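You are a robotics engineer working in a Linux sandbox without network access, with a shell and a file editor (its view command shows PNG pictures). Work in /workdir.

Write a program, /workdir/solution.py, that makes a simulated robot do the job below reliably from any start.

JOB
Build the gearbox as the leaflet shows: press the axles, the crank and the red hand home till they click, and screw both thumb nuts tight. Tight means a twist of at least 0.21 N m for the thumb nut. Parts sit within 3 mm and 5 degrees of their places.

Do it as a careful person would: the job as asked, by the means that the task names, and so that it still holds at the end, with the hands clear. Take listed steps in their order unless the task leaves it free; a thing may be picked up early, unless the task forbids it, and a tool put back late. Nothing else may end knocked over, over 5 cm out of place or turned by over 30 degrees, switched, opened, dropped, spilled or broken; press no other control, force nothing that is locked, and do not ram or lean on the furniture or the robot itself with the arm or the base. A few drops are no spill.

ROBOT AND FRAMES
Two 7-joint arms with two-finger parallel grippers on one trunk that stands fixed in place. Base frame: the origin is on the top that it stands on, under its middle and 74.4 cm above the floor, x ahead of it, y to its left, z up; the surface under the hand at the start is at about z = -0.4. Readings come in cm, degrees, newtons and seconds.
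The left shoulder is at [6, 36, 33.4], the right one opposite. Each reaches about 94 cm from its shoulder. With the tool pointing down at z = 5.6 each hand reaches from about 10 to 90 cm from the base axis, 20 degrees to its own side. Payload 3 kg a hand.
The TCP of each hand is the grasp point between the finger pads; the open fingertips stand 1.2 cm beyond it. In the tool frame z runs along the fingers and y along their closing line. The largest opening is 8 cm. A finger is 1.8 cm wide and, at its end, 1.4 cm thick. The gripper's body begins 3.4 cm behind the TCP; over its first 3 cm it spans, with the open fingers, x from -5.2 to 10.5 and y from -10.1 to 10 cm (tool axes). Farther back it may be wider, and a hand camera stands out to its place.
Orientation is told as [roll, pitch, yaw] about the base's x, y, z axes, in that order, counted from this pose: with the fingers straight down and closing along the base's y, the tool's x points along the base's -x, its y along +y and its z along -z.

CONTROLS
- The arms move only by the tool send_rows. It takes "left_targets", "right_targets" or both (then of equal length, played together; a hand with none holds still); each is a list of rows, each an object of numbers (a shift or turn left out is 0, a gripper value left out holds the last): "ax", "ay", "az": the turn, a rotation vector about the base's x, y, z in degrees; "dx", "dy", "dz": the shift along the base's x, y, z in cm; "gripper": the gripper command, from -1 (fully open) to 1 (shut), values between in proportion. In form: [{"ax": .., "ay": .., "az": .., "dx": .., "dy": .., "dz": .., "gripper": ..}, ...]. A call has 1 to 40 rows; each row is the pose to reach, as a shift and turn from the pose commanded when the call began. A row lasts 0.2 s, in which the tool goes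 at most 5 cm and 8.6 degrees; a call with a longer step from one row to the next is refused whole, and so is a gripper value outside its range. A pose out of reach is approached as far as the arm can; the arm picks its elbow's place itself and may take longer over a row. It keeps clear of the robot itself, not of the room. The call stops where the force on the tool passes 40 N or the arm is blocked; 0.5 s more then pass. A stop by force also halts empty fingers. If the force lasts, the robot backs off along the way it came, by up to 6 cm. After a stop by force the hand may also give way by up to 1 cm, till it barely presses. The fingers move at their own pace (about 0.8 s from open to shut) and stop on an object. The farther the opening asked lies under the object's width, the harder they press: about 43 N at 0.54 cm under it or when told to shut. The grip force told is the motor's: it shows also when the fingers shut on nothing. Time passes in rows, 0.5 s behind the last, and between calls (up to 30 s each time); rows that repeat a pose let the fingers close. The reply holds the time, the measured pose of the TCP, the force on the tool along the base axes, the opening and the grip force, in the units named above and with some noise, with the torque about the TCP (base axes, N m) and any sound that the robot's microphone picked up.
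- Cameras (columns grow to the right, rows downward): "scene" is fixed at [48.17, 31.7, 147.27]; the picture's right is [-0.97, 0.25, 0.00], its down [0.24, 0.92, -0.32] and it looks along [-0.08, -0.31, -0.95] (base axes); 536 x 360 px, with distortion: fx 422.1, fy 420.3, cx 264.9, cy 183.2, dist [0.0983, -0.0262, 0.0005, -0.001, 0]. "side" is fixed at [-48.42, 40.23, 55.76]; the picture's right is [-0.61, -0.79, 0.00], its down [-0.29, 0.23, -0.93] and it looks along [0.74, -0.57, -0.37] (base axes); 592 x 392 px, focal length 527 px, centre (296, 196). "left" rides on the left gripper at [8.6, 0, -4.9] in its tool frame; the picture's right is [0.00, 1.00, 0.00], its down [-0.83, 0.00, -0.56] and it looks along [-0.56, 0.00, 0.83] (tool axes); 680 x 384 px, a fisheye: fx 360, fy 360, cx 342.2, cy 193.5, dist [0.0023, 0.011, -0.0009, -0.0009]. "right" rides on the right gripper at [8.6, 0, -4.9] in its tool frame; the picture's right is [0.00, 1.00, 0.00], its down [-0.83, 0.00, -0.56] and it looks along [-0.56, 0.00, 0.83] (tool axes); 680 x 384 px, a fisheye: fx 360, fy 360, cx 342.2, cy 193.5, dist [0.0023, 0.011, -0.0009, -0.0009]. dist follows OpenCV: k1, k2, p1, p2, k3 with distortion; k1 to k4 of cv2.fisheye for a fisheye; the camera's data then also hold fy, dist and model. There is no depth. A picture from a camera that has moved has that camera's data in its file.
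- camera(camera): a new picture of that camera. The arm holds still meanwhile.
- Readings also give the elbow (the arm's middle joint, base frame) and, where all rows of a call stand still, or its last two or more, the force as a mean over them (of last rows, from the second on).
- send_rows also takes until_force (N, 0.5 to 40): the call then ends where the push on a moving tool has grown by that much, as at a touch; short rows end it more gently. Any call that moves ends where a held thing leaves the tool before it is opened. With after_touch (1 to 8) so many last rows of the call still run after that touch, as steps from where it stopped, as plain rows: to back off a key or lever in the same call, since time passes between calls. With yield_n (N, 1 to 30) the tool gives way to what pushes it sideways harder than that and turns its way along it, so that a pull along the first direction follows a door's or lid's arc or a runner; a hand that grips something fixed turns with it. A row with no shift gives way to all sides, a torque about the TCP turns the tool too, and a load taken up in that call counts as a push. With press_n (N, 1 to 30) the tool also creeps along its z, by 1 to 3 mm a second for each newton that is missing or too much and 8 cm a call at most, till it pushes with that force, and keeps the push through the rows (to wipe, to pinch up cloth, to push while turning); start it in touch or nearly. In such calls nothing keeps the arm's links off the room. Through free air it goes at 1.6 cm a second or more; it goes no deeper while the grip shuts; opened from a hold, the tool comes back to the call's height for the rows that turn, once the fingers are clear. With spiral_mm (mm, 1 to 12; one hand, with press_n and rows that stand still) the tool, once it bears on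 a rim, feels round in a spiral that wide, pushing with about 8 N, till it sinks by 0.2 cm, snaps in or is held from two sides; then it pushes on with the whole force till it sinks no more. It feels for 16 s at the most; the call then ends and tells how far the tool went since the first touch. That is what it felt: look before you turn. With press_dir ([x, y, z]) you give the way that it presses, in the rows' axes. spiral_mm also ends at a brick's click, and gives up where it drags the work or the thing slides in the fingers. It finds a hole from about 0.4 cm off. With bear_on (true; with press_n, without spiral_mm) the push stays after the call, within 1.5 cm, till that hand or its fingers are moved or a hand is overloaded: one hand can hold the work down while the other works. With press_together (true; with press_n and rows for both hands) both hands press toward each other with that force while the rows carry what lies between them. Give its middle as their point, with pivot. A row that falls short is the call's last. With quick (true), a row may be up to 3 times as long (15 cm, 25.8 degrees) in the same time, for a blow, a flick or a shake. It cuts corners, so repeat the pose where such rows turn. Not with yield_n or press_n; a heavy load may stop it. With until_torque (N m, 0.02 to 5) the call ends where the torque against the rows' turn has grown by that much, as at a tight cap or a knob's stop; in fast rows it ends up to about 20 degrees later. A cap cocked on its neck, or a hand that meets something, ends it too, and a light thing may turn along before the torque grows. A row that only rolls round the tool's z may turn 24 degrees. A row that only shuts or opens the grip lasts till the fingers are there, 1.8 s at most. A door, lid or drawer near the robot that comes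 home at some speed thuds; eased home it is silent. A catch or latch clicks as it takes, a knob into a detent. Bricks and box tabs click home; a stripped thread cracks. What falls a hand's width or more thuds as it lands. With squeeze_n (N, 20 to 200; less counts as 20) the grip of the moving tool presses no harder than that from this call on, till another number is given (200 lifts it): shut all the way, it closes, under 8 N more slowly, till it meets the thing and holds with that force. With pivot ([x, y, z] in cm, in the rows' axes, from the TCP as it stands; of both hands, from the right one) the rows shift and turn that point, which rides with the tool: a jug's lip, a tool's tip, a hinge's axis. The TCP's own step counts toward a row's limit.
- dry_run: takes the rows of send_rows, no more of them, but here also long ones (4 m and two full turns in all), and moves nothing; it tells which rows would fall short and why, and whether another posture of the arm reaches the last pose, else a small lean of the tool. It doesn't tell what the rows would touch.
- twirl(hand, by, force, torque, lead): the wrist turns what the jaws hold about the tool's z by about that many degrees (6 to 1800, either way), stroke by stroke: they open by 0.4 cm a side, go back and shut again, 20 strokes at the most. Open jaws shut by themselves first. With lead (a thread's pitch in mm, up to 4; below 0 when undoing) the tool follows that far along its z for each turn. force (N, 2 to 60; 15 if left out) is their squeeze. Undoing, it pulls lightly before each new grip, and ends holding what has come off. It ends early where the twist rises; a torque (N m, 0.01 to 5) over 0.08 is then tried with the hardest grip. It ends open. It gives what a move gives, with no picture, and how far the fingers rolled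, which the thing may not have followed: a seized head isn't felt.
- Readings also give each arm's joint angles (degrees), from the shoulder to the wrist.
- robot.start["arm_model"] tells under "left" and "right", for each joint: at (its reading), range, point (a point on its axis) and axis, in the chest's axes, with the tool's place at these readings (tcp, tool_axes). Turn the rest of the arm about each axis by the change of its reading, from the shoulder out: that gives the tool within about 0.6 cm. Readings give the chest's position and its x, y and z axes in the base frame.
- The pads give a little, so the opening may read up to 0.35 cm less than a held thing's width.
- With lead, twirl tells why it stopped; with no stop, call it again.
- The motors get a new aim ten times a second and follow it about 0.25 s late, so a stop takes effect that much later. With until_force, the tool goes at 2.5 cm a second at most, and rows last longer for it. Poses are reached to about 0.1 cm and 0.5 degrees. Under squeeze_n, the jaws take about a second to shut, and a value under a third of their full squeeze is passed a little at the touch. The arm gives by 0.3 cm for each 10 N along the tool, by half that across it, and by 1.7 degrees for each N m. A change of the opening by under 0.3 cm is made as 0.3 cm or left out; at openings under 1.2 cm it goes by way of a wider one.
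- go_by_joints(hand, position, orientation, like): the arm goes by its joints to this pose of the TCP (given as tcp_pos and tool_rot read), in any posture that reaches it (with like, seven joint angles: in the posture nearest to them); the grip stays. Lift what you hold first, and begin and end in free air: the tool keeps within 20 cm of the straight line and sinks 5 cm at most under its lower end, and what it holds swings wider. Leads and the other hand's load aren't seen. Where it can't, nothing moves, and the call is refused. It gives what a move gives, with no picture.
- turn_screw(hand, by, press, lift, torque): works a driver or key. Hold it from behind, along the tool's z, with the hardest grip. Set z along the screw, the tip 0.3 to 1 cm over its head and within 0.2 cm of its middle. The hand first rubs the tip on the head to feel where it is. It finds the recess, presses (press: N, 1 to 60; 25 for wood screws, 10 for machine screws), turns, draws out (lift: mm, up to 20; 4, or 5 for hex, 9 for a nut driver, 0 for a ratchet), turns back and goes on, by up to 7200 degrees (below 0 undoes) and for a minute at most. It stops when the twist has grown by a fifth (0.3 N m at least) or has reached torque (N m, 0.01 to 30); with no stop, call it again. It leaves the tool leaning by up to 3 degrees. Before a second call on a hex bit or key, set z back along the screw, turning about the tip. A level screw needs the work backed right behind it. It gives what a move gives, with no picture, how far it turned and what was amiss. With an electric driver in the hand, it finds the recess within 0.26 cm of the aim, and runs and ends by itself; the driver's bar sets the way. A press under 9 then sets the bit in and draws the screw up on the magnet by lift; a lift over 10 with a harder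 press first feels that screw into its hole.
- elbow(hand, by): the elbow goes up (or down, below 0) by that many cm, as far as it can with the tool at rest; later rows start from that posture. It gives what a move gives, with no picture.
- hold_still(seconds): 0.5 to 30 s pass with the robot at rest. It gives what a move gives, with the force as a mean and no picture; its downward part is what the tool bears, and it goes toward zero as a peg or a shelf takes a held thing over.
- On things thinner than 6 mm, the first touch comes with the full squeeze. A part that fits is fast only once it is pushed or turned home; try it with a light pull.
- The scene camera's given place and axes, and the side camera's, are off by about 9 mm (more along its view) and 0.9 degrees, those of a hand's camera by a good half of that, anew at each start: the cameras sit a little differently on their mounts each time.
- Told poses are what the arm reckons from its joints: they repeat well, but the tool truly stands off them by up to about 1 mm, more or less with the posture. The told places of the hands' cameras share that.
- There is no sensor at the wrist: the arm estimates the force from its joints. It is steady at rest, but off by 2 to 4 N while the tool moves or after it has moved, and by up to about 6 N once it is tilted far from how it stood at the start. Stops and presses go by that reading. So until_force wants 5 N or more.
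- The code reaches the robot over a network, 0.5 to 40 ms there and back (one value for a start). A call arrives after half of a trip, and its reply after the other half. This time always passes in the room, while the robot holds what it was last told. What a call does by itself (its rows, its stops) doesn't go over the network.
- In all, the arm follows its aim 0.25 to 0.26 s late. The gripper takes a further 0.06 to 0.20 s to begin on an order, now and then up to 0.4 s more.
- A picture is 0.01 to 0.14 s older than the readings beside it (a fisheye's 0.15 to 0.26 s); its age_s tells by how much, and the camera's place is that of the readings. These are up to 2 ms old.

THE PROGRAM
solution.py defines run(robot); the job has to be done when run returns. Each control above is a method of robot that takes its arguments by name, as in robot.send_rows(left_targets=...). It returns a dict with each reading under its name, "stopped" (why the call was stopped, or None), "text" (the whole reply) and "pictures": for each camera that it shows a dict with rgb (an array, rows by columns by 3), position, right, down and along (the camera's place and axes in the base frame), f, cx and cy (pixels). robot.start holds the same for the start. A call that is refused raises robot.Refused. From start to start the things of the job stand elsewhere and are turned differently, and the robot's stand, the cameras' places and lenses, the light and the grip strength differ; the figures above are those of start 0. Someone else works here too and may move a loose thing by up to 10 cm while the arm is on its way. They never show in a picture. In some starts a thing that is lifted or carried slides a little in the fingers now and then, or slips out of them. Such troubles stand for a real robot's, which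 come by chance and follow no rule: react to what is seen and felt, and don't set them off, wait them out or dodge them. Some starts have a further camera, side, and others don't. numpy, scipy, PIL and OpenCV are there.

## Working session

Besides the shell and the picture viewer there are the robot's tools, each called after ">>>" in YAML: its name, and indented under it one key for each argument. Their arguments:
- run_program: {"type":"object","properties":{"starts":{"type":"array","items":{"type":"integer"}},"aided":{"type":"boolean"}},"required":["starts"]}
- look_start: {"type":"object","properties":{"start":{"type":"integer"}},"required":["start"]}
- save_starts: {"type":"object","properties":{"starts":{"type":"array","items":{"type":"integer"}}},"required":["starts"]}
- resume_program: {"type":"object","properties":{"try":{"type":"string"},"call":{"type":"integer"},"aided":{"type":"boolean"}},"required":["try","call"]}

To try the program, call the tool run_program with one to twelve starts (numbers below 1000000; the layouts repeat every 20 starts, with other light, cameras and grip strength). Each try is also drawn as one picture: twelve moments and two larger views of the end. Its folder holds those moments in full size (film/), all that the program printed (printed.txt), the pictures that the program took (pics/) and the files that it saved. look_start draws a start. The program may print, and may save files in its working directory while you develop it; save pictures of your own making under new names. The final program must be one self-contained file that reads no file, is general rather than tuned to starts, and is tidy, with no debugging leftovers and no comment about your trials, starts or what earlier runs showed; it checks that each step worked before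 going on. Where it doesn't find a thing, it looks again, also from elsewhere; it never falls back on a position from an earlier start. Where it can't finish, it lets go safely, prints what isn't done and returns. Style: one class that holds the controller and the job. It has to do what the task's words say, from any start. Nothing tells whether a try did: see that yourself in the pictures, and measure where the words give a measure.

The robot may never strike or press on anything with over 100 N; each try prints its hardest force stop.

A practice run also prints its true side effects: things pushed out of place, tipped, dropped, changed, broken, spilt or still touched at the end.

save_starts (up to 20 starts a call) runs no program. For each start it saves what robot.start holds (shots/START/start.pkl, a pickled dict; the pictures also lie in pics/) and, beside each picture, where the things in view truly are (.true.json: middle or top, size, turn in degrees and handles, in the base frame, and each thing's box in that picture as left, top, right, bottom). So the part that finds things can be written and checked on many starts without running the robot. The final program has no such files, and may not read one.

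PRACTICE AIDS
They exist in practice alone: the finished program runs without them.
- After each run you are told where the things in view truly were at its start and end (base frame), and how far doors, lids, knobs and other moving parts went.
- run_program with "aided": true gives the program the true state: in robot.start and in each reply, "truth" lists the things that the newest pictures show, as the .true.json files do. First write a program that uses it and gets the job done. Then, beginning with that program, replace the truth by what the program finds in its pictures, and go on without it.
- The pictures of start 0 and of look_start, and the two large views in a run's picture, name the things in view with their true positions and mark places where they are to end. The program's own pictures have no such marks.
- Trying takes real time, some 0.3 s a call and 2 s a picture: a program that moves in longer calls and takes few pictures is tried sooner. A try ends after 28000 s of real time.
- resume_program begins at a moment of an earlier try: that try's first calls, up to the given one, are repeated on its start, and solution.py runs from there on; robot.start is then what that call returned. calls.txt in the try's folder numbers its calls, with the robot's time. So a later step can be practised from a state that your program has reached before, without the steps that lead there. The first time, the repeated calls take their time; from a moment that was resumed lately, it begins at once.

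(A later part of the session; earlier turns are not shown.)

```bash
cd /workdir && cat src/60_handle.py
```

```text
    # ================================================================== taking and putting down
    def balls(self, kind):
        """Balls over a part, in its own frame."""
        corners = kind.corners
        points = np.vstack([corners[::max(len(corners) // 24, 1)], *(corners[:8] * (part, 1, 1) for part in (1, 0.6, 0.2))])
        return np.c_[points, np.full(len(points), 0.6)]

    def pick(self, pickup):
        """Looks at a part from close by, takes it and lifts it."""
        hand, part, kind = pickup.hand, pickup.part, pickup.part.kind
        self.go_to([pickup])
        view = self.look(hand)
        pose = self.refit([view], kind, part.pose, (24, 14, 8, 5, 4))
        agreement = self.agreement(view, self.shape(kind, pose), pose)
        if agreement is None:
            pose = part.pose
        elif agreement < 0.3:
            raise self.Setback(f"the {part.name} is not where it was", part)
        correction = pose @ np.linalg.inv(part.pose)
        pickup.way, part.pose = correction @ np.array(pickup.way), correction @ pickup.pose
        if self.move(hand, pickup.way[1]) and self.lower(hand, pickup.way[2], 0.5, 10) < 0.35:
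            self.grip(hand, 0, squeeze_n=200)
        if not self.squeezes(hand) or abs(self.opening(hand) - pickup.width) > (0.4 if part.pose[2, 2] > 0.995 else 1):
            self.barred[hand].append(pickup.joints)
            self.release(hand, pickup.opening, pickup.way)
            raise self.Setback(f"the fingers missed the {part.name}", part)
        held, balls = np.linalg.inv(self.tool(hand)) @ part.pose, self.balls(kind)
        held[1, 3] = pickup.held[1, 3]
        balls[:, :3] = self.apply(held, balls[:, :3])
        self.load = SimpleNamespace(hand=hand, part=part, pickup=pickup, held=held, balls=balls, width=self.opening(hand))
        self.move(hand, pickup.way[1], 0.6)
        self.move(hand, pickup.way[0])

    def release(self, hand, opening, way):
        """Opens the fingers and goes back up a way."""
        self.load = None
        self.grip(hand, opening)
        for pose in way[-2::-1]:
            self.move(hand, pose, 1.5)

    def seek(self, hand, mouth, depth=0.8):
        """Feels round a pose till the part sinks so deep into a hole or on to a pin; returns the shift that did it.

        The part may have slid in the fingers, so the highest touch tells the true level of the mouth.
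        """
        sideways, pecks, heights, level = self.heading(mouth[:3, 1]), list(self.PECKS), {}, 0.0
        self.move(hand, self.raised(mouth, self.above(hand, mouth)))
        self.lower(hand, self.raised(mouth, 1.2), 0.3)
        while pecks:
            along, across = peck = pecks.pop(0)
            aside = along * self.toward(sideways - 90) + across * self.toward(sideways)
            if heights:
                self.move(hand, self.shifted(self.raised(mouth, self.above(hand, mouth)), aside))
            self.lower(hand, self.shifted(self.raised(mouth, level - depth - 0.35), aside), 0.12)
            heights[peck] = self.above(hand, mouth)
            if heights[peck] < level - depth:
                return aside + (0, 0, level)
            level, deepest = max(heights.values()), min(heights, key=heights.get)
            if heights[deepest] < level - depth - 0.05:
                pecks.insert(0, deepest)
            self.move(hand, self.raised(self.aim[hand], 1.3))
        self.move(hand, self.raised(mouth, 3))
        raise self.Setback(f"the {self.load.part.name} did not go on", self.base)

    def put_down(self, stations):
        """Puts the carried part down at the first of some stations that the arm gets to."""
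        part = self.load.part
        station = self.go_to(stations)
        self.move(station.hand, station.way[1])
        shift = self.seek(station.hand, self.raised(station.way[2], 2.4)) if self.holders_of(station.pose) else 0
        self.lower(station.hand, self.shifted(station.way[2], shift), 0.3)
        self.release(station.hand, station.opening, station.way)
        part.pose = station.pose

    def push(self, part):
        """Pushes a part that no hand can take to where one can, if there is a way."""
        options, blocks = list(self.pushes(part)), self.blocks(part)
        with suppress(self.Setback):
            station = self.go_to(merge(*(self.stations(hand, options, blocks) for hand in self.HANDS),
                                       key=lambda station: station.cost))
            hand, way = station.hand, station.way
            if self.move(hand, way[1]) and self.lower(hand, way[2], 0.4) < 0.3:
                self.move(hand, way[-1], 0.4, until_force=15)
                part.pose = self.shifted(part.pose, station.shift)
            self.barred[hand].append(station.joints)
            self.move(hand, self.raised(self.aim[hand], 3))

    def let_go(self):
        """Puts what a hand still carries back where it was taken, or on a free spot, or else down where the hand is."""
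        if not self.load:
            return
        hand, pickup = self.load.hand, self.load.pickup
        back = [] if any(self.on_pin(pickup.pose, step) for step in self.steps) else [pickup] * 2
        for stations in back, self.setdowns(pickup, self.load.held, SimpleNamespace(hand=hand, tilt=0)):
            with suppress(self.Setback):
                if self.load:
                    self.put_down(stations)
        if self.load:
            way, self.load = [self.aim[hand], self.raised(self.aim[hand], self.table + 1.3 - self.aim[hand][2, 3])], None
            self.lower(hand, way[1], 0.5)
            self.release(hand, self.opening(hand) + 1.2, way)

    # ================================================================== fitting
    def support(self, view, shape, pose):
        """The share of a shape's outline that lies on edges of a picture, lengthwise or else crosswise."""
        camera = np.linalg.inv(pose) @ self.camera(view)
        rows = self.edges(view, shape, camera, 5)
        here, *aside = (self.project(view, rows[:, :3] + by, camera) for by in ((0, 0, 0), (0.1, 0, 0), (0, 0.1, 0)))
        weights = np.minimum(((aside - here) * rows[:, 3:5]).sum(2) ** 2, 1)
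        return ((weights @ ((rows[:, 8] > 0.5) & (np.abs(rows[:, 7]) < 3)) + 12) / (weights.sum(1) + 20)).min()

    def sight_base(self, hand):
        """Corrects the base's pose by a picture from close by."""
        view, shape = self.look(hand), self.shape(self.base.kind, self.base.pose)
        if self.load:
            carried = np.linalg.inv(self.base.pose) @ self.load.part.pose
            shape["cover"] = shape.get("cover", []) + [self.apply(carried, solid)
                                                       for solid in self.solids(self.load.part.kind.shape)]
        self.base.pose[2, 3] = self.table
        pose = self.fit([view], shape, self.base.pose, (0.3, 0.3, 0.1, 0, 0, 0.7), (6, 3, 2))
        if self.support(view, shape, pose) > 0.45:
            self.base.pose = self.raised(pose, self.table - pose[2, 3])
        elif not self.base_confirmed:
            raise self.Setback("the base is not where it was", self.base)

    def thread(self, step):
        """Brings the carried part over its hole or pin, lowers it, turning a gear till its teeth mesh, and lets go."""
        hand, part, held = self.load.hand, self.load.part, self.load.held
        station = self.go_to(self.deliveries(hand, step, held, self.blocks()))
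        self.sight_base(hand)
        over, mouth, _ = self.approach(step, held, station.turn)
        shift, outward = self.seek(hand, mouth, 0.4 if step.how == "press" else 0.8), 0.1 * self.base.pose[:3, 0]
        for turn in self.MESHING if step.how == "mesh" else (0,):
            end = self.shifted(self.approach(step, held, station.turn + turn)[2], shift + bool(turn) * outward)
            if turn:
                self.move(hand, self.raised(self.aim[hand], 0.7))
                self.move(hand, self.raised(end, self.above(hand, end)))
            if self.lower(hand, end, 0.2, 11 if turn else 7) < 0.55:
                break
        for force in (12, 24) if step.how == "press" and self.above(hand, end) < 1.6 else ():
            if force == 12 or not self.clicked:
                self.move(hand, self.raised(end, -0.9), 0.08, until_force=force)
        self.release(hand, part.kind.width + 1, [self.raised(self.aim[hand], -self.above(hand, over)), end])

    def either_hand(self, options, x):
        """Yields stations of both hands at a place along the base, where they may touch what stands there."""
        blocks, place = self.blocks(), self.apply(self.base.pose, (x, 0, 0))
        blocks = blocks[np.hypot(*(blocks[:, :2] - place[:2]).T) > 0.8]
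        away = {hand: np.linalg.norm(self.tool(hand)[:3, 3] - place) / 80 for hand in self.HANDS}
        return merge(*(self.stations(hand, options, blocks) for hand in self.HANDS),
                     key=lambda station: station.cost + away[station.hand])

    def feel(self, x, top, straddle=0.0, press=False):
        """Lowers the fingertips on to a place along the base, and may press there till it clicks.

        Returns by how much they stay higher than the top that is expected.
        """
        options = []
        for yaw, tilt in product(range(0, 360, 15), self.TILTS):
            local = self.pose((x, 0, top), yaw, tilt) @ self.DOWN @ self.pose((0.8 * np.sign(tilt), 0, -1.2))
            options.append(SimpleNamespace(way=[self.raised(self.base.pose @ local, up) for up in (4.5, 0.2)],
                                           local=local, opening=straddle, cost=abs(tilt) / 25))
        station = self.go_to(self.either_hand(options, x))
        hand = station.hand
        self.sight_base(hand)
        goal = self.base.pose @ station.local
        if self.lower(hand, self.raised(goal, 1), 0.4) < 0.2:
            self.lower(hand, self.raised(goal, -0.7), 0.1)
        high = self.above(hand, goal)
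        for force in (10, 17, 24, 30, 36) if press and -0.3 < high < 1.4 else ():
            drift = (self.tool(hand) - self.aim[hand])[:3, 3] * (1, 1, 0)
            self.move(hand, self.shifted(self.raised(goal, high - self.GIVE * force), -drift), 0.1)
            high = self.above(hand, goal)
            if self.clicked:
                break
        self.move(hand, self.raised(goal, 4.5), 1.5)
        return high

    def free_turn(self, hand, poses, blocks):
        """How many of some poses the tool can go through from where it is."""
        postures = self.trace(hand, self.joints(hand), poses, self.scene(hand, blocks), self.opening(hand))
        short = re.search(r"row (\d+)", self.robot.dry_run(**self.rows(hand, poses))["text"])
        return max(min(len(postures), int(short[1]) - 2 if short else len(poses)), 0)

    def screw(self, step, high):
        """Runs a nut that stands so high down its stud, stroke by stroke; tells whether it then resisted two twists."""
        nut = self.part("nut", self.base.pose @ self.seat(step), 1)

        def turned(tool, angle, up=0.0):
            return nut.pose @ self.pose((0, 0, max(up, 0.05)), -angle) @ np.linalg.inv(nut.pose) @ tool

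        options = [grasp for tilt in self.TILTS for grasp in self.grasps(nut, tilt, 0.8)]
        for option in options:
            option.way = [self.raised(option.way[-1], 4)] + [turned(option.way[-1], angle) for angle in (0, 20, 0, -20, 0)]
            option.cost *= 3
        station = self.go_to(self.either_hand(options, step.x))
        hand, tool, blocks = station.hand, station.way[-1], self.blocks()
        blocks = blocks[np.hypot(*(blocks[:, :2] - nut.pose[:2, 3]).T) > 0.8]
        if self.lower(hand, turned(tool, 0, high), 0.5) > 0.3:
            return False
        first, last = (sign * 8 * self.free_turn(hand, [turned(tool, sign * angle, high) for angle in range(8, 121, 8)], blocks)
                       for sign in (-1, 1))

        def turn_to(angle, pace, lead=0.0, **options):
            start = -self.heading((self.aim[hand] @ np.linalg.inv(tool))[:3, 0])
            angles = np.linspace(start, angle, int(np.clip(np.ceil(abs(angle - start) / pace), 1, 40)) + 1)[1:]
            self.follow(hand, [turned(tool, each, high - lead * (each - start) / 360) for each in angles], **options)
            return (-self.heading((self.tool(hand) @ np.linalg.inv(tool))[:3, 0]) - start) / 360

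        resisted = 0
        for _ in range(150 if last - first > 30 else 0):
            turn_to(first, 8)
            turn_to(first + 4, 2)
            self.grip(hand, 0, squeeze_n=20 if high > -0.1 else 35)
            if high <= -0.1:
                turn_to(first + 24, 1.5, until_torque=self.TIGHT)
                resisted += "torque" in (self.state["stopped"] or "")
            if resisted < 2:
                high -= self.PITCH * turn_to(last, 8, self.PITCH, squeeze_n=20, until_torque=1.5 * self.TIGHT)
            self.grip(hand, station.opening)
            if resisted == 2 or high < -0.8:
                break
        self.move(hand, self.raised(self.aim[hand], 3.5), 1.5)
        return resisted == 2

    def settle(self, part, step):
        """Presses or screws home a part that is on its pin, as its step asks, and checks that it sits at its height."""
        kind, seat, pressed, high = part.kind, self.base.pose @ self.seat(step), step.how == "press", 0
        if "collar" in part.name:
            hand = min(self.HANDS, key=lambda hand: np.linalg.norm((self.tool(hand) - seat)[:3, 3]))
            seen = (self.agreement(self.look(hand), self.shape(kind, seat), seat) or 0) > 0.4
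            high = 0 if seen or self.belief(self.inspect(seat[:3, 3], 3), kind, seat) > 0.35 else -9
        elif not (pressed and self.clicked):
            high = self.feel(step.x, step.home + kind.top, kind.straddle, pressed)
            high = 0 if pressed and self.clicked else high
        if step.how == "screw" and -0.3 < high < 1.5:
            high = self.feel(step.x, step.home + kind.top, kind.straddle) if self.screw(step, high) else 1
            if high > 0.2:
                raise self.Setback("the nut did not come tight")
        turn, tolerance = self.heading((np.linalg.inv(seat) @ part.pose)[:3, 0]), 0.1 if pressed else 0.3
        part.pose = self.raised(seat @ self.pose(yaw=turn), high if high > -tolerance else 12)
        part.stuck = high > tolerance or high < -tolerance and pressed
        if high < -tolerance:
            raise self.Setback(f"the {part.name} is not at its place", part)
        if high > tolerance:
            raise self.Setback(f"the {part.name} sits {high * 10:.0f} mm high")
        part.seat = self.seat(step, turn)

    # ================================================================== the job
    def recover(self, setback, step):
        """Empties the hand and finds again what a setback has put in doubt."""
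        print(f"Setback: {setback.args[0]}.")
        things = [self.load.part] if self.load else []
        things += [thing for thing in setback.args[1:] if not (things and thing is things[0])]
        self.let_go()
        for thing in things:
            seat = self.base.pose @ self.seat(step)
            if thing is self.base:
                self.locate(thing)
                self.base_confirmed = self.apart(seat[:3, 3], (self.base.pose @ self.seat(step))[:3, 3]) < 0.3
            elif not self.on_pin(thing.pose, step):
                for holder in self.holders_of(thing.pose):
                    self.locate(holder)
                self.locate(thing, [thing.found] + [self.raised(seat, up) for up in np.arange(0, step.entry - step.home, 0.4)])

    def attempt(self, step, early=False):
        """Takes a step one move further; tells whether it is done."""
        if not self.loose(step.name):
            self.search([], [step.name], True)
        parts = self.loose(step.name)
        if not parts:
            raise self.Setback(f"the {step.name} was not found")
        threaded = [part for part in parts if self.on_pin(part.pose, step)]
        if threaded and not threaded[0].stuck:
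            self.settle(threaded[0], step)
            return True
        pickup, taker = self.plan(step, threaded or parts)
        if not pickup:
            self.push(parts[0])
            raise self.Setback(f"no hand got at the {step.name}", parts[0])
        pickup.part.found, pickup.part.stuck, self.clicked = pickup.part.pose, False, False
        self.pick(pickup)
        if taker:
            self.put_down(self.setdowns(pickup, self.load.held, taker))
        else:
            self.thread(step)
        return False

    def make_room(self, step):
        """Moves a part away that no hand would get at once the gearbox stands; tells whether none is left."""
        for part in self.loose(step.name) if step.name != "axle" else ():
            ways, now = product(self.TILTS, self.HANDS), self.blocks(part)
            if not self.in_reach(part, self.blocks(part, True)):
                for pickup in (pickup for tilt, hand in ways for pickup in self.pickups(hand, part, tilt, now)[:2]):
                    taker = SimpleNamespace(hand=pickup.hand, tilt=0)
                    if next(self.setdowns(pickup, pickup.held, taker), None):
                        part.found = part.pose
                        self.pick(pickup)
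                        self.put_down(self.setdowns(pickup, self.load.held, taker))
                        return False
        return True

    def persist(self, action, step):
        """Repeats an action until it is done, recovering from its setbacks."""
        self.barred, self.base_confirmed = {hand: [] for hand in self.HANDS}, False
        for _ in range(16):
            try:
                if action(step):
                    return
            except self.Setback as setback:
                self.recover(setback, step)
        raise self.Setback(f"too many tries at the {step.name}")

    def build(self):
        """Does the leaflet's steps in their order, and tells what is left if it cannot finish."""
        left = list(self.steps)
        try:
            self.survey()
            for step in self.steps:
                self.persist(self.make_room, step)
            while left:
                self.persist(self.attempt, left[0])
                left.pop(0)
            print("The gearbox is built.")
        except (self.Setback, self.robot.Refused) as trouble:
            print(f"Stopped: {trouble.args[0]}. Not done: {', '.join(step.name for step in left)}.")
            self.let_go()
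        for hand in self.HANDS:
            self.park(hand)


def run(robot):
    GearboxBuilder(robot).build()
```

```bash
cd /workdir && cat src/30_kin.py
```

```text
    # ================================================================== geometry
    @staticmethod
    def pose(at=(0, 0, 0), yaw=0.0, pitch=0.0, roll=0.0):
        matrix = np.eye(4)
        matrix[:3, :3] = Rotation.from_euler("xyz", (roll, pitch, yaw), degrees=True).as_matrix()
        matrix[:3, 3] = at
        return matrix

    @staticmethod
    def shifted(pose, by):
        moved = pose.copy()
        moved[:3, 3] += by
        return moved

    @classmethod
    def raised(cls, pose, by):
        return cls.shifted(pose, (0, 0, by))

    @staticmethod
    def apply(pose, points):
        return np.asarray(points, float) @ pose[:3, :3].T + pose[:3, 3]

    @staticmethod
    def heading(vector):
        return float(np.degrees(np.arctan2(vector[1], vector[0])))

    @staticmethod
    def toward(angle):
        return np.array([np.cos(np.radians(angle)), np.sin(np.radians(angle)), 0.0])

    @staticmethod
    def wrap(angle, period=360.0):
        return (angle + period / 2) % period - period / 2

    @staticmethod
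    def apart(first, second):
        """Distance of two places as seen from above."""
        return float(np.hypot(first[0] - second[0], first[1] - second[1]))

    # ================================================================== kinematics
    def frames(self, hand, joints):
        """Frames of the shoulder, the seven links and the tool, for each row of joint readings."""
        angles = np.radians(np.atleast_2d(joints) * self.JOINT_SIGN[hand] + self.JOINT_ZERO)
        chain = [np.tile(self.shifted(np.eye(4), self.shoulder[hand]), (len(angles), 1, 1))]
        for angle, (length, twist, offset) in zip(angles.T, self.LINKS):
            flat = 1 - abs(twist)
            turn = np.tile(np.eye(4), (len(angles), 1, 1))
            turn[:, 0, 0] = turn[:, 1, 1] = np.cos(angle)
            turn[:, 1, 0], turn[:, 0, 1], turn[:, 2, 3] = np.sin(angle), -np.sin(angle), offset
            link = np.array([[1, 0, 0, length], [0, flat, -twist, 0], [0, twist, flat, 0], [0, 0, 0, 1]])
            chain.append(chain[-1] @ link @ turn)
        chain.append(chain[-1] @ self.raised(np.diag([-1.0, -1, 1, 1]), self.TOOL_LENGTH))
        return np.stack(chain, 1)

    def postures(self, hand, tool):
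        """All postures for a tool pose, by branch and by the swing of the wrist about the tool's axis.

        Returns their joint readings (NaN where there is none) and their swings; 0 is the plain posture.
        """
        upper, bend, fore, crook = self.LINKS[2][2], self.LINKS[3][0], self.LINKS[4][2], self.LINKS[6][0]
        axis = tool[:3, 2]
        line = tool[:3, 3] - self.TOOL_LENGTH * axis - self.shoulder[hand]
        plain = np.cross(axis, (-line[1], line[0], 0))
        plain /= np.linalg.norm(plain)
        swing = np.radians(np.arange(-180, 180, 5))[:, None]
        x6 = np.cos(swing) * plain + np.sin(swing) * np.cross(axis, plain)
        wrist = line - crook * x6
        first, second = np.hypot(upper, bend), np.hypot(fore, bend)

        def dot(a, b):
            return (a * b).sum(-1, keepdims=True)

        found = []
        with np.errstate(invalid="ignore"):
            q4 = (np.arccos((first ** 2 + second ** 2 - dot(wrist, wrist)) / (2 * first * second))
                  - np.pi - np.arctan2(bend, upper) - np.arctan2(bend, fore))
            across = upper * np.sin(q4) + bend * np.cos(q4) - bend
            along = upper * np.cos(q4) - bend * np.sin(q4) + fore
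            out, up = dot(wrist, x6), -dot(wrist, axis)
            q7 = np.arctan2(dot(x6, tool[:3, 1]), -dot(x6, tool[:3, 0]))
            for flip, mirror in product((1, -1), repeat=2):
                q6 = (np.arctan2(out, up) + flip * np.arccos(along / np.hypot(out, up))) % (2 * np.pi)
                y4, x5 = np.sin(q6) * x6 - np.cos(q6) * axis, np.cos(q6) * x6 + np.sin(q6) * axis
                x4 = (wrist - along * y4) / across
                q5 = np.arctan2(-dot(x5, np.cross(x4, y4)), dot(x5, x4))
                x3, z3 = np.cos(q4) * x4 - np.sin(q4) * y4, np.sin(q4) * x4 + np.cos(q4) * y4
                q1, q2 = np.arctan2(mirror * z3[:, 1:2], mirror * z3[:, :1]), mirror * np.arccos(z3[:, 2:])
                y2 = np.hstack([-np.sin(q1), np.cos(q1), 0 * q1])
                q3 = np.arctan2(dot(x3, y2), dot(x3, np.cross(y2, z3)))
                found.append(np.hstack([q1, q2, q3, q4, q5, q6, q7]))
        joints = (np.degrees(np.vstack(found)) - self.JOINT_ZERO) * self.JOINT_SIGN[hand]
        middle = self.limits[hand][6].mean()
        joints[:, 6] = middle + self.wrap(joints[:, 6] - middle)
        return joints, np.tile(np.degrees(swing[:, 0]), 4)

    def slack(self, hand, joints):
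        """How far each joint is from its nearer end."""
        return np.minimum(joints - self.limits[hand][:, 0], self.limits[hand][:, 1] - joints)

    def joints(self, hand):
        return np.array(self.state[f"{hand}_joint angles"], float)

    def tool(self, hand):
        return self.pose(self.state[f"{hand}_tcp_pos"], *self.state[f"{hand}_tool_rot"][::-1]) @ self.DOWN

    def opening(self, hand):
        return float(self.state[f"{hand}_opening"])

    def force(self, hand):
        return np.array(self.state[f"{hand}_ft_force"], float)

    def other(self, hand):
        return self.HANDS[hand == self.HANDS[0]]

    # ================================================================== collision checks
    def tool_balls(self, tools, opening, load=()):
        """Balls over the gripper, its fingers and its load, for each tool pose."""
        finger = np.array([(-0.3, 0.7, 0.45, 0.75), (0.3, 0.7, 0.45, 0.75), (0, 1.0, -0.7, 1.0), (0, 1.7, -2.4, 1.2)])
        finger[:, 1] += opening / 2
        local = np.vstack([self.PALM, finger, finger * (1, -1, 1, 1), np.reshape(load, (-1, 4))])
        centres = np.einsum("nij,bj->nbi", tools[:, :3, :3], local[:, :3]) + tools[:, None, :3, 3]
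        return centres, local[:, 3]

    def arm_balls(self, frames):
        links = frames[:, self.ARM[:, 0].astype(int)]
        return np.einsum("nbij,bj->nbi", links[..., :3, :3], self.ARM[:, 1:4]) + links[..., :3, 3], self.ARM[:, 4]

    def robot_balls(self, hand, joints):
        """Rows of centre and radius that cover an arm in one posture, with room to spare round what moves."""
        frames = self.frames(hand, joints)
        (arm, arm_radii), (tool, tool_radii) = self.arm_balls(frames), self.tool_balls(frames[:, -1], 8.0)
        return np.vstack([np.c_[arm[0], arm_radii + 1.2 * (self.ARM[:, 0] > 0)], np.c_[tool[0], tool_radii + 1.2]])

    @staticmethod
    def ball_gap(centres, radii, others, other_radii):
        offsets = centres[:, :, None] - others[..., None, :, :]
        return (np.sqrt(np.einsum("...i,...i", offsets, offsets)) - radii[:, None] - other_radii).min((1, 2))

    @staticmethod
    def block_gaps(points, blocks):
        x, y, yaw, half_length, half_width, rounding, top = blocks.T
        dx, dy = points[:, :1] - x, points[:, 1:2] - y
        cos, sin = np.cos(np.radians(yaw)), np.sin(np.radians(yaw))
        beside = np.hypot(np.maximum(np.abs(dx * cos + dy * sin) - half_length, 0),
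                          np.maximum(np.abs(dy * cos - dx * sin) - half_width, 0)) - rounding
        return np.hypot(np.maximum(beside, 0), np.maximum(points[:, 2:] - top, 0)).min(1, initial=99)

    def room_gap(self, centres, radii, blocks):
        """Least distance of each set of balls from the table, the walls, the leaflet and the things."""
        height = centres[..., 2] - self.table
        feet = centres[..., :2] - self.LEAN * height[..., None] * self.backward
        leaflet = np.maximum(0.93 * self.margin[self.cells(feet)] - 0.7 - 0.05 * height, height - self.LEAFLET_TOP)
        gaps = np.min([height + 0.3, leaflet, -(centres[..., :2] @ self.walls[:, :2].T + self.walls[:, 2]).max(-1)], 0)
        if len(blocks):
            low = centres[..., 2] - radii < blocks[:, -1].max() + 4
            gaps[low] = np.minimum(gaps[low], self.block_gaps(centres[low], blocks))
        return (gaps - radii).min(1)

    def clearance(self, hand, joints, scene, opening, load=()):
        """Room to spare in each posture: below zero something would be touched."""
        frames = self.frames(hand, joints)
        arm, arm_radii = self.arm_balls(frames)
        tool, tool_radii = self.tool_balls(frames[:, -1], opening, load)
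        link = self.ARM[:, 0]
        trunk, outer, wrist = link <= 2, link >= 3, link >= 5
        radius, bottom, top = self.DRUM
        beside = np.min([np.linalg.norm(tool[..., :2] - shoulder[:2], axis=2) for shoulder in self.shoulder.values()], 0)
        other, mast = ((balls[:, :3], balls[:, 3]) for balls in (scene.balls, self.MAST))
        return np.min([
            (np.max([beside - radius, bottom - tool[..., 2], tool[..., 2] - top], 0) - tool_radii).min(1) * 2,
            self.room_gap(tool, tool_radii, scene.blocks) - 0.2,
            self.room_gap(arm[:, outer], arm_radii[outer], scene.blocks) - 1.5,
            self.ball_gap(tool, tool_radii, arm[:, trunk], arm_radii[trunk]) - 1.6,
            self.ball_gap(arm[:, wrist], arm_radii[wrist], arm[:, trunk], arm_radii[trunk]) - 2.0,
            self.ball_gap(tool, tool_radii, *other) - 1.6,
            self.ball_gap(arm[:, outer], arm_radii[outer], *other) - 2.3,
            self.ball_gap(tool, tool_radii, *mast) + 0.3,
            self.ball_gap(arm[:, outer], arm_radii[outer], *mast) - 1.0], 0)

    def scene(self, hand, blocks=None):
        """What an arm has to keep clear of: the things and the other arm, or some blocks and that arm parked."""
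        other = self.other(hand)
        if blocks is None:
            return SimpleNamespace(balls=self.robot_balls(other, self.joints(other)), blocks=self.blocks())
        return SimpleNamespace(balls=self.robot_balls(other, self.rest_posture(other)), blocks=blocks)

    def widen_room(self, places):
        """The room is convex, so everything between places known to be free is free too."""
        points = np.vstack([self.free, places])
        hull = ConvexHull(points)
        self.free = points[hull.vertices]
        self.walls = hull.equations - (0, 0, 2.0)
        lengths = np.linalg.norm(points[hull.simplices[:, 0]] - points[hull.simplices[:, 1]], axis=1)
        self.backward = self.walls[(lengths * (self.walls[:, 0] > 0.7)).argmax(), :2]

    # ================================================================== planning
    def rest_posture(self, hand):
        """The arm drawn in and up, and turned as far away from the other as the walls allow."""
        postures = np.array([(inward, -30, 0, 90, 0, 130, 0) for inward in range(-40, 41, 10)], float)
        room = self.room_gap(*self.tool_balls(self.frames(hand, postures)[:, -1], 8.0), ())
        return postures[np.minimum(room, 3).argmax()]

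    def usable(self, hand, joints):
        """Which postures keep away from the joints' ends, from a stretched elbow and from a flipped wrist."""
        return (self.slack(hand, joints).min(1) > 1.5) & (joints[:, 3] > 38) & (np.abs(joints[:, 4]) < 110)

    def nearest_posture(self, hand, tool, like):
        joints = self.postures(hand, tool)[0]
        joints = joints[self.usable(hand, joints)]
        return joints[np.abs(joints - like).sum(1).argmin()] if len(joints) else None

    def trace(self, hand, joints, tools, scene, opening):
        """The postures in which an arm follows some tool poses, as far as it can."""
        postures = [joints]
        for tool in tools:
            joints = self.nearest_posture(hand, tool, joints)
            if (joints is None or np.abs(joints - postures[-1]).max() > 35
                    or self.clearance(hand, joints, scene, opening)[0] < 0):
                break
            postures.append(joints)
        return postures[1:]

    def stations(self, hand, options, blocks=None):
        """Yields those options whose short way the tool can follow, the easiest first.

        Each gets its hand, the posture at the head of its way, and a cost for strain and tight room.
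        """
        rated, scene, done = [], self.scene(hand, blocks), set()
        fixed = np.vstack([scene.balls + (0, 0, 0, 1.8), self.MAST])
        for option in options:
            centres, radii = self.tool_balls(np.array(option.way), option.opening)
            if self.room_gap(centres, radii, scene.blocks).min() < 0.2:
                continue
            room = min((self.block_gaps(centres[-1], scene.blocks) - radii).min(),
                       self.ball_gap(centres, radii, fixed[:, :3], fixed[:, 3]).min() / 6)
            joints, swing = self.postures(hand, option.way[-1])
            strain = (np.minimum(np.abs(swing) / 20, 2.5) + np.abs(joints[:, 2]) / 120
                      + np.maximum(1 - self.slack(hand, joints) / (12, 12, 12, 5, 12, 8, 25), 0).sum(1)
                      + np.maximum(65 - joints[:, 3], 0) / 20 + 1.5 * np.clip(1 - room, 0, 1)
                      + sum(np.maximum(1.5 - np.abs(joints - barred).max(1) / 30, 0) for barred in self.barred[hand]))
            cost = option.cost + strain + np.abs(joints - self.joints(hand)).max(1) / 900
            order = np.flatnonzero(self.usable(hand, joints) & (strain < self.MOST_STRAIN))
            order = order[cost[order].argsort()]
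            rated += [(cost[order[rank]], option, joints[order[rank]]) for rank in (0, 1, 4, 7, 12) if rank < len(order)]
        for cost, option, joints in sorted(rated, key=lambda row: row[0]):
            postures = [] if id(option) in done else self.trace(hand, joints, option.way[::-1], scene, option.opening)
            if len(postures) == len(option.way):
                done.add(id(option))
                yield SimpleNamespace(**{**vars(option), "hand": hand, "joints": postures[-1], "cost": cost})

    def route(self, hand, goal):
        """Postures that lead from here to the goal by straight joint moves without touching anything, if any do."""
        start, scene, opening = self.joints(hand), self.scene(hand), self.opening(hand)
        load = self.load.balls if self.carries(hand) else ()
        nodes = [start, goal]
        for end in (start, goal):
            tool = self.frames(hand, end)[0, -1]
            facing = self.heading(tool[:3, 3] - self.shoulder[hand])
            for (lean, fold), spin in product(((-8, 140), (-5, 115), (-30, 140), (20, 105), (3, 143), (12, 128)),
                                              (start[6], goal[6])):
                nodes.append([-self.SIDE[hand] * facing, lean, 0, fold, 0, 180 - lean - fold, spin])
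            for out, up in product((-10, 0, 6, 12), (0, 7, 14)):
                near = self.nearest_posture(hand, self.shifted(tool, self.toward(facing) * out + (0, 0, up)), end)
                if near is not None and (out or up):
                    nodes.append(near)
        mix = self.random.random((120, 1))
        nodes = np.vstack([nodes, start + mix * (goal - start) + self.random.normal(0, 22, (120, 7))])
        room = self.clearance(hand, nodes, scene, opening, load)
        keep = (room > 1.0) & (self.slack(hand, nodes).min(1) > 2) & (nodes[:, 3] > 35)
        keep[:2] = True
        nodes, room = nodes[keep], room[keep]
        length = np.linalg.norm((nodes[:, None] - nodes) * (1, 1, 0.7, 0.8, 0.4, 0.4, 0.2), axis=2) + 15
        length[:, 2:] += 10 * np.maximum(3 - room[2:], 0)
        if len(load):
            length += 3 * np.maximum(self.frames(hand, nodes)[:, -1, 2, 3] - 18, 0)
        cleared = set()
        for _ in range(400):
            before = dijkstra(length, indices=0, return_predecessors=True)[1]
            if before[1] < 0:
                break
            path = [1]
            while path[0]:
                path.insert(0, before[path[0]])
            for a, b in zip(path, path[1:]):
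                if (a, b) not in cleared:
                    share = np.linspace(0, 1, int(length[a, b] / 2))
                    wanted = np.minimum(np.minimum(room[a] + 2 * share, room[b] + 2 * (1 - share)) - 0.4, 1.5)
                    between = nodes[a] + share[:, None] * (nodes[b] - nodes[a])
                    if (self.clearance(hand, between, scene, opening, load) < wanted).any():
                        length[a, b] = 0
                        break
                    cleared.add((a, b))
            else:
                return nodes[path]
        return []

    # ================================================================== moves
    def call(self, control, **arguments):
        """Runs one of the robot's controls, keeps its readings, listens for a click and watches a carried part."""
        self.state = getattr(self.robot, control)(**arguments)
        self.clicked |= bool(re.search("snap|click", str(self.state.get("heard"))))
        if self.load:
            hand, part = self.load.hand, self.load.part
            if abs(self.opening(hand) - self.load.width) > 0.4:
                self.aim[hand], self.load.width = self.tool(hand), self.opening(hand)
                self.load = self.load if self.squeezes(hand) else None
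                raise self.Setback(f"the {part.name} slipped", part)
            if self.squeezes(hand):
                part.pose = self.tool(hand) @ self.load.held

    def squeezes(self, hand):
        return self.opening(hand) > 0.3 and self.state[f"{hand}_finger_force"] > 5

    def carries(self, hand):
        return bool(self.load) and self.load.hand == hand

    def go_to(self, stations):
        """Takes an arm to the first of some stations that it gets to, with the other arm out of the way."""
        for station in islice(stations, 4):
            hand = station.hand
            if not self.carries(hand) and abs(self.opening(hand) - station.opening) > 0.15:
                self.grip(hand, station.opening)
            self.park(self.other(hand))
            if self.travel(hand, station.joints):
                return station
            self.barred[hand].append(station.joints)
        raise self.Setback("the arm did not get there")

    def travel(self, hand, goal):
        """Takes an arm to a posture through free air; tells whether it got there."""
        if np.abs(goal - self.joints(hand)).max() < 0.3:
            return True
        route = self.route(hand, goal)
        for start, end in zip(route, route[1:]):
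            before = self.joints(hand)
            if not self.swing(hand, start, end):
                self.swing(hand, self.joints(hand), before)
                return False
        return len(route) > 0

    def swing(self, hand, start, end, halvings=3):
        """One straight joint move, made in halves if the tool's path bulges or sags, or is long under a load.

        If the robot refuses it, or the arm has strayed into another posture, the tool follows the same path in rows.
        """
        tools = self.frames(hand, np.linspace(start, end, int(np.abs(end - start).sum() / 3) + 2))[:, -1]
        path, middle = tools[:, :3, 3], (start + end) / 2
        bulge = np.linalg.norm(path - np.linspace(path[0], path[-1], len(path)), axis=1).max()
        if halvings and (bulge > 16 or path[:, 2].min() < path[[0, -1], 2].min() - 3.5
                         or self.carries(hand) and self.apart(path[0], path[-1]) > 25):
            return self.swing(hand, start, middle, halvings - 1) and self.swing(hand, middle, end, halvings - 1)
        if np.abs(self.joints(hand) - start).max() < 10:
            turn = Rotation.from_matrix((tools[-1] @ self.DOWN)[:3, :3]).as_euler("xyz", degrees=True)
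            with suppress(self.robot.Refused):
                self.call("go_by_joints", hand=hand, position=path[-1].tolist(), orientation=turn.tolist(), like=end.tolist())
                return self.arrived(hand, tools[-1])
        return all(self.follow(hand, tools[first:first + 40]) for first in range(1, len(tools), 40))

    def arrived(self, hand, goal):
        """Whether the last move reached its goal; notes the pose from which the next rows count."""
        miss = np.linalg.norm(self.tool(hand)[:3, 3] - goal[:3, 3])
        give = self.GIVE * np.linalg.norm(self.force(hand))
        there = not self.state["stopped"] and miss < 0.3 + 1.5 * give
        self.aim[hand] = goal if there else self.tool(hand)
        return there

    def park(self, hand):
        posture = self.rest_posture(hand)
        return np.abs(self.joints(hand) - posture).max() < 5 or self.travel(hand, posture)

    @staticmethod
    def difference(goal, start):
        """The shift and the turn that lead from one pose to another."""
        turn = Rotation.from_matrix(goal[:3, :3] @ start[:3, :3].T).as_rotvec(degrees=True)
        return np.r_[goal[:3, 3] - start[:3, 3], turn]

    def rows(self, hand, poses):
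        ways = (self.difference(pose, self.aim[hand]).tolist() for pose in poses)
        return {f"{hand}_targets": [dict(zip(("dx", "dy", "dz", "ax", "ay", "az"), way)) for way in ways]}

    def follow(self, hand, poses, **options):
        """Leads the tool through some poses, one for each row; tells whether it got to the last."""
        self.call("send_rows", **self.rows(hand, poses), **options)
        return self.arrived(hand, poses[-1])

    def move(self, hand, goal, pace=2.5, **options):
        """Moves the tool straight to a pose, so far in each row; tells whether it got there."""
        start, way = self.aim[hand], self.difference(goal, self.aim[hand])
        count = int(np.clip(np.ceil(max(np.linalg.norm(way[:3]) / pace, np.linalg.norm(way[3:]) / 8)), 1, 40))
        there = self.follow(hand, [self.nudged(start, way * (row + 1) / count) for row in range(count)], **options)
        if "on the row's line" in (self.state["stopped"] or ""):
            gone = self.difference(self.tool(hand), start)[:3] @ way[:3] / max(way[:3] @ way[:3], 1e-4)
            self.aim[hand] = self.nudged(start, way * np.clip(gone, 0, 1))
        return there

    def above(self, hand, pose):
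        return self.tool(hand)[2, 3] - pose[2, 3]

    def lower(self, hand, goal, pace, force=7):
        """Goes down to a pose, unless a touch stops the tool twice at one height; returns how far over it that is."""
        last = np.inf
        for _ in range(8):
            if self.move(hand, goal, pace, until_force=force) or self.above(hand, goal) > last - 0.1:
                break
            last = self.above(hand, goal)
            self.move(hand, self.raised(goal, last + 0.25))
        return self.above(hand, goal)

    def grip(self, hand, opening, **options):
        self.call("send_rows", **{f"{hand}_targets": [{"gripper": float(np.clip(1 - opening / 4, -1, 1))}]}, **options)
```

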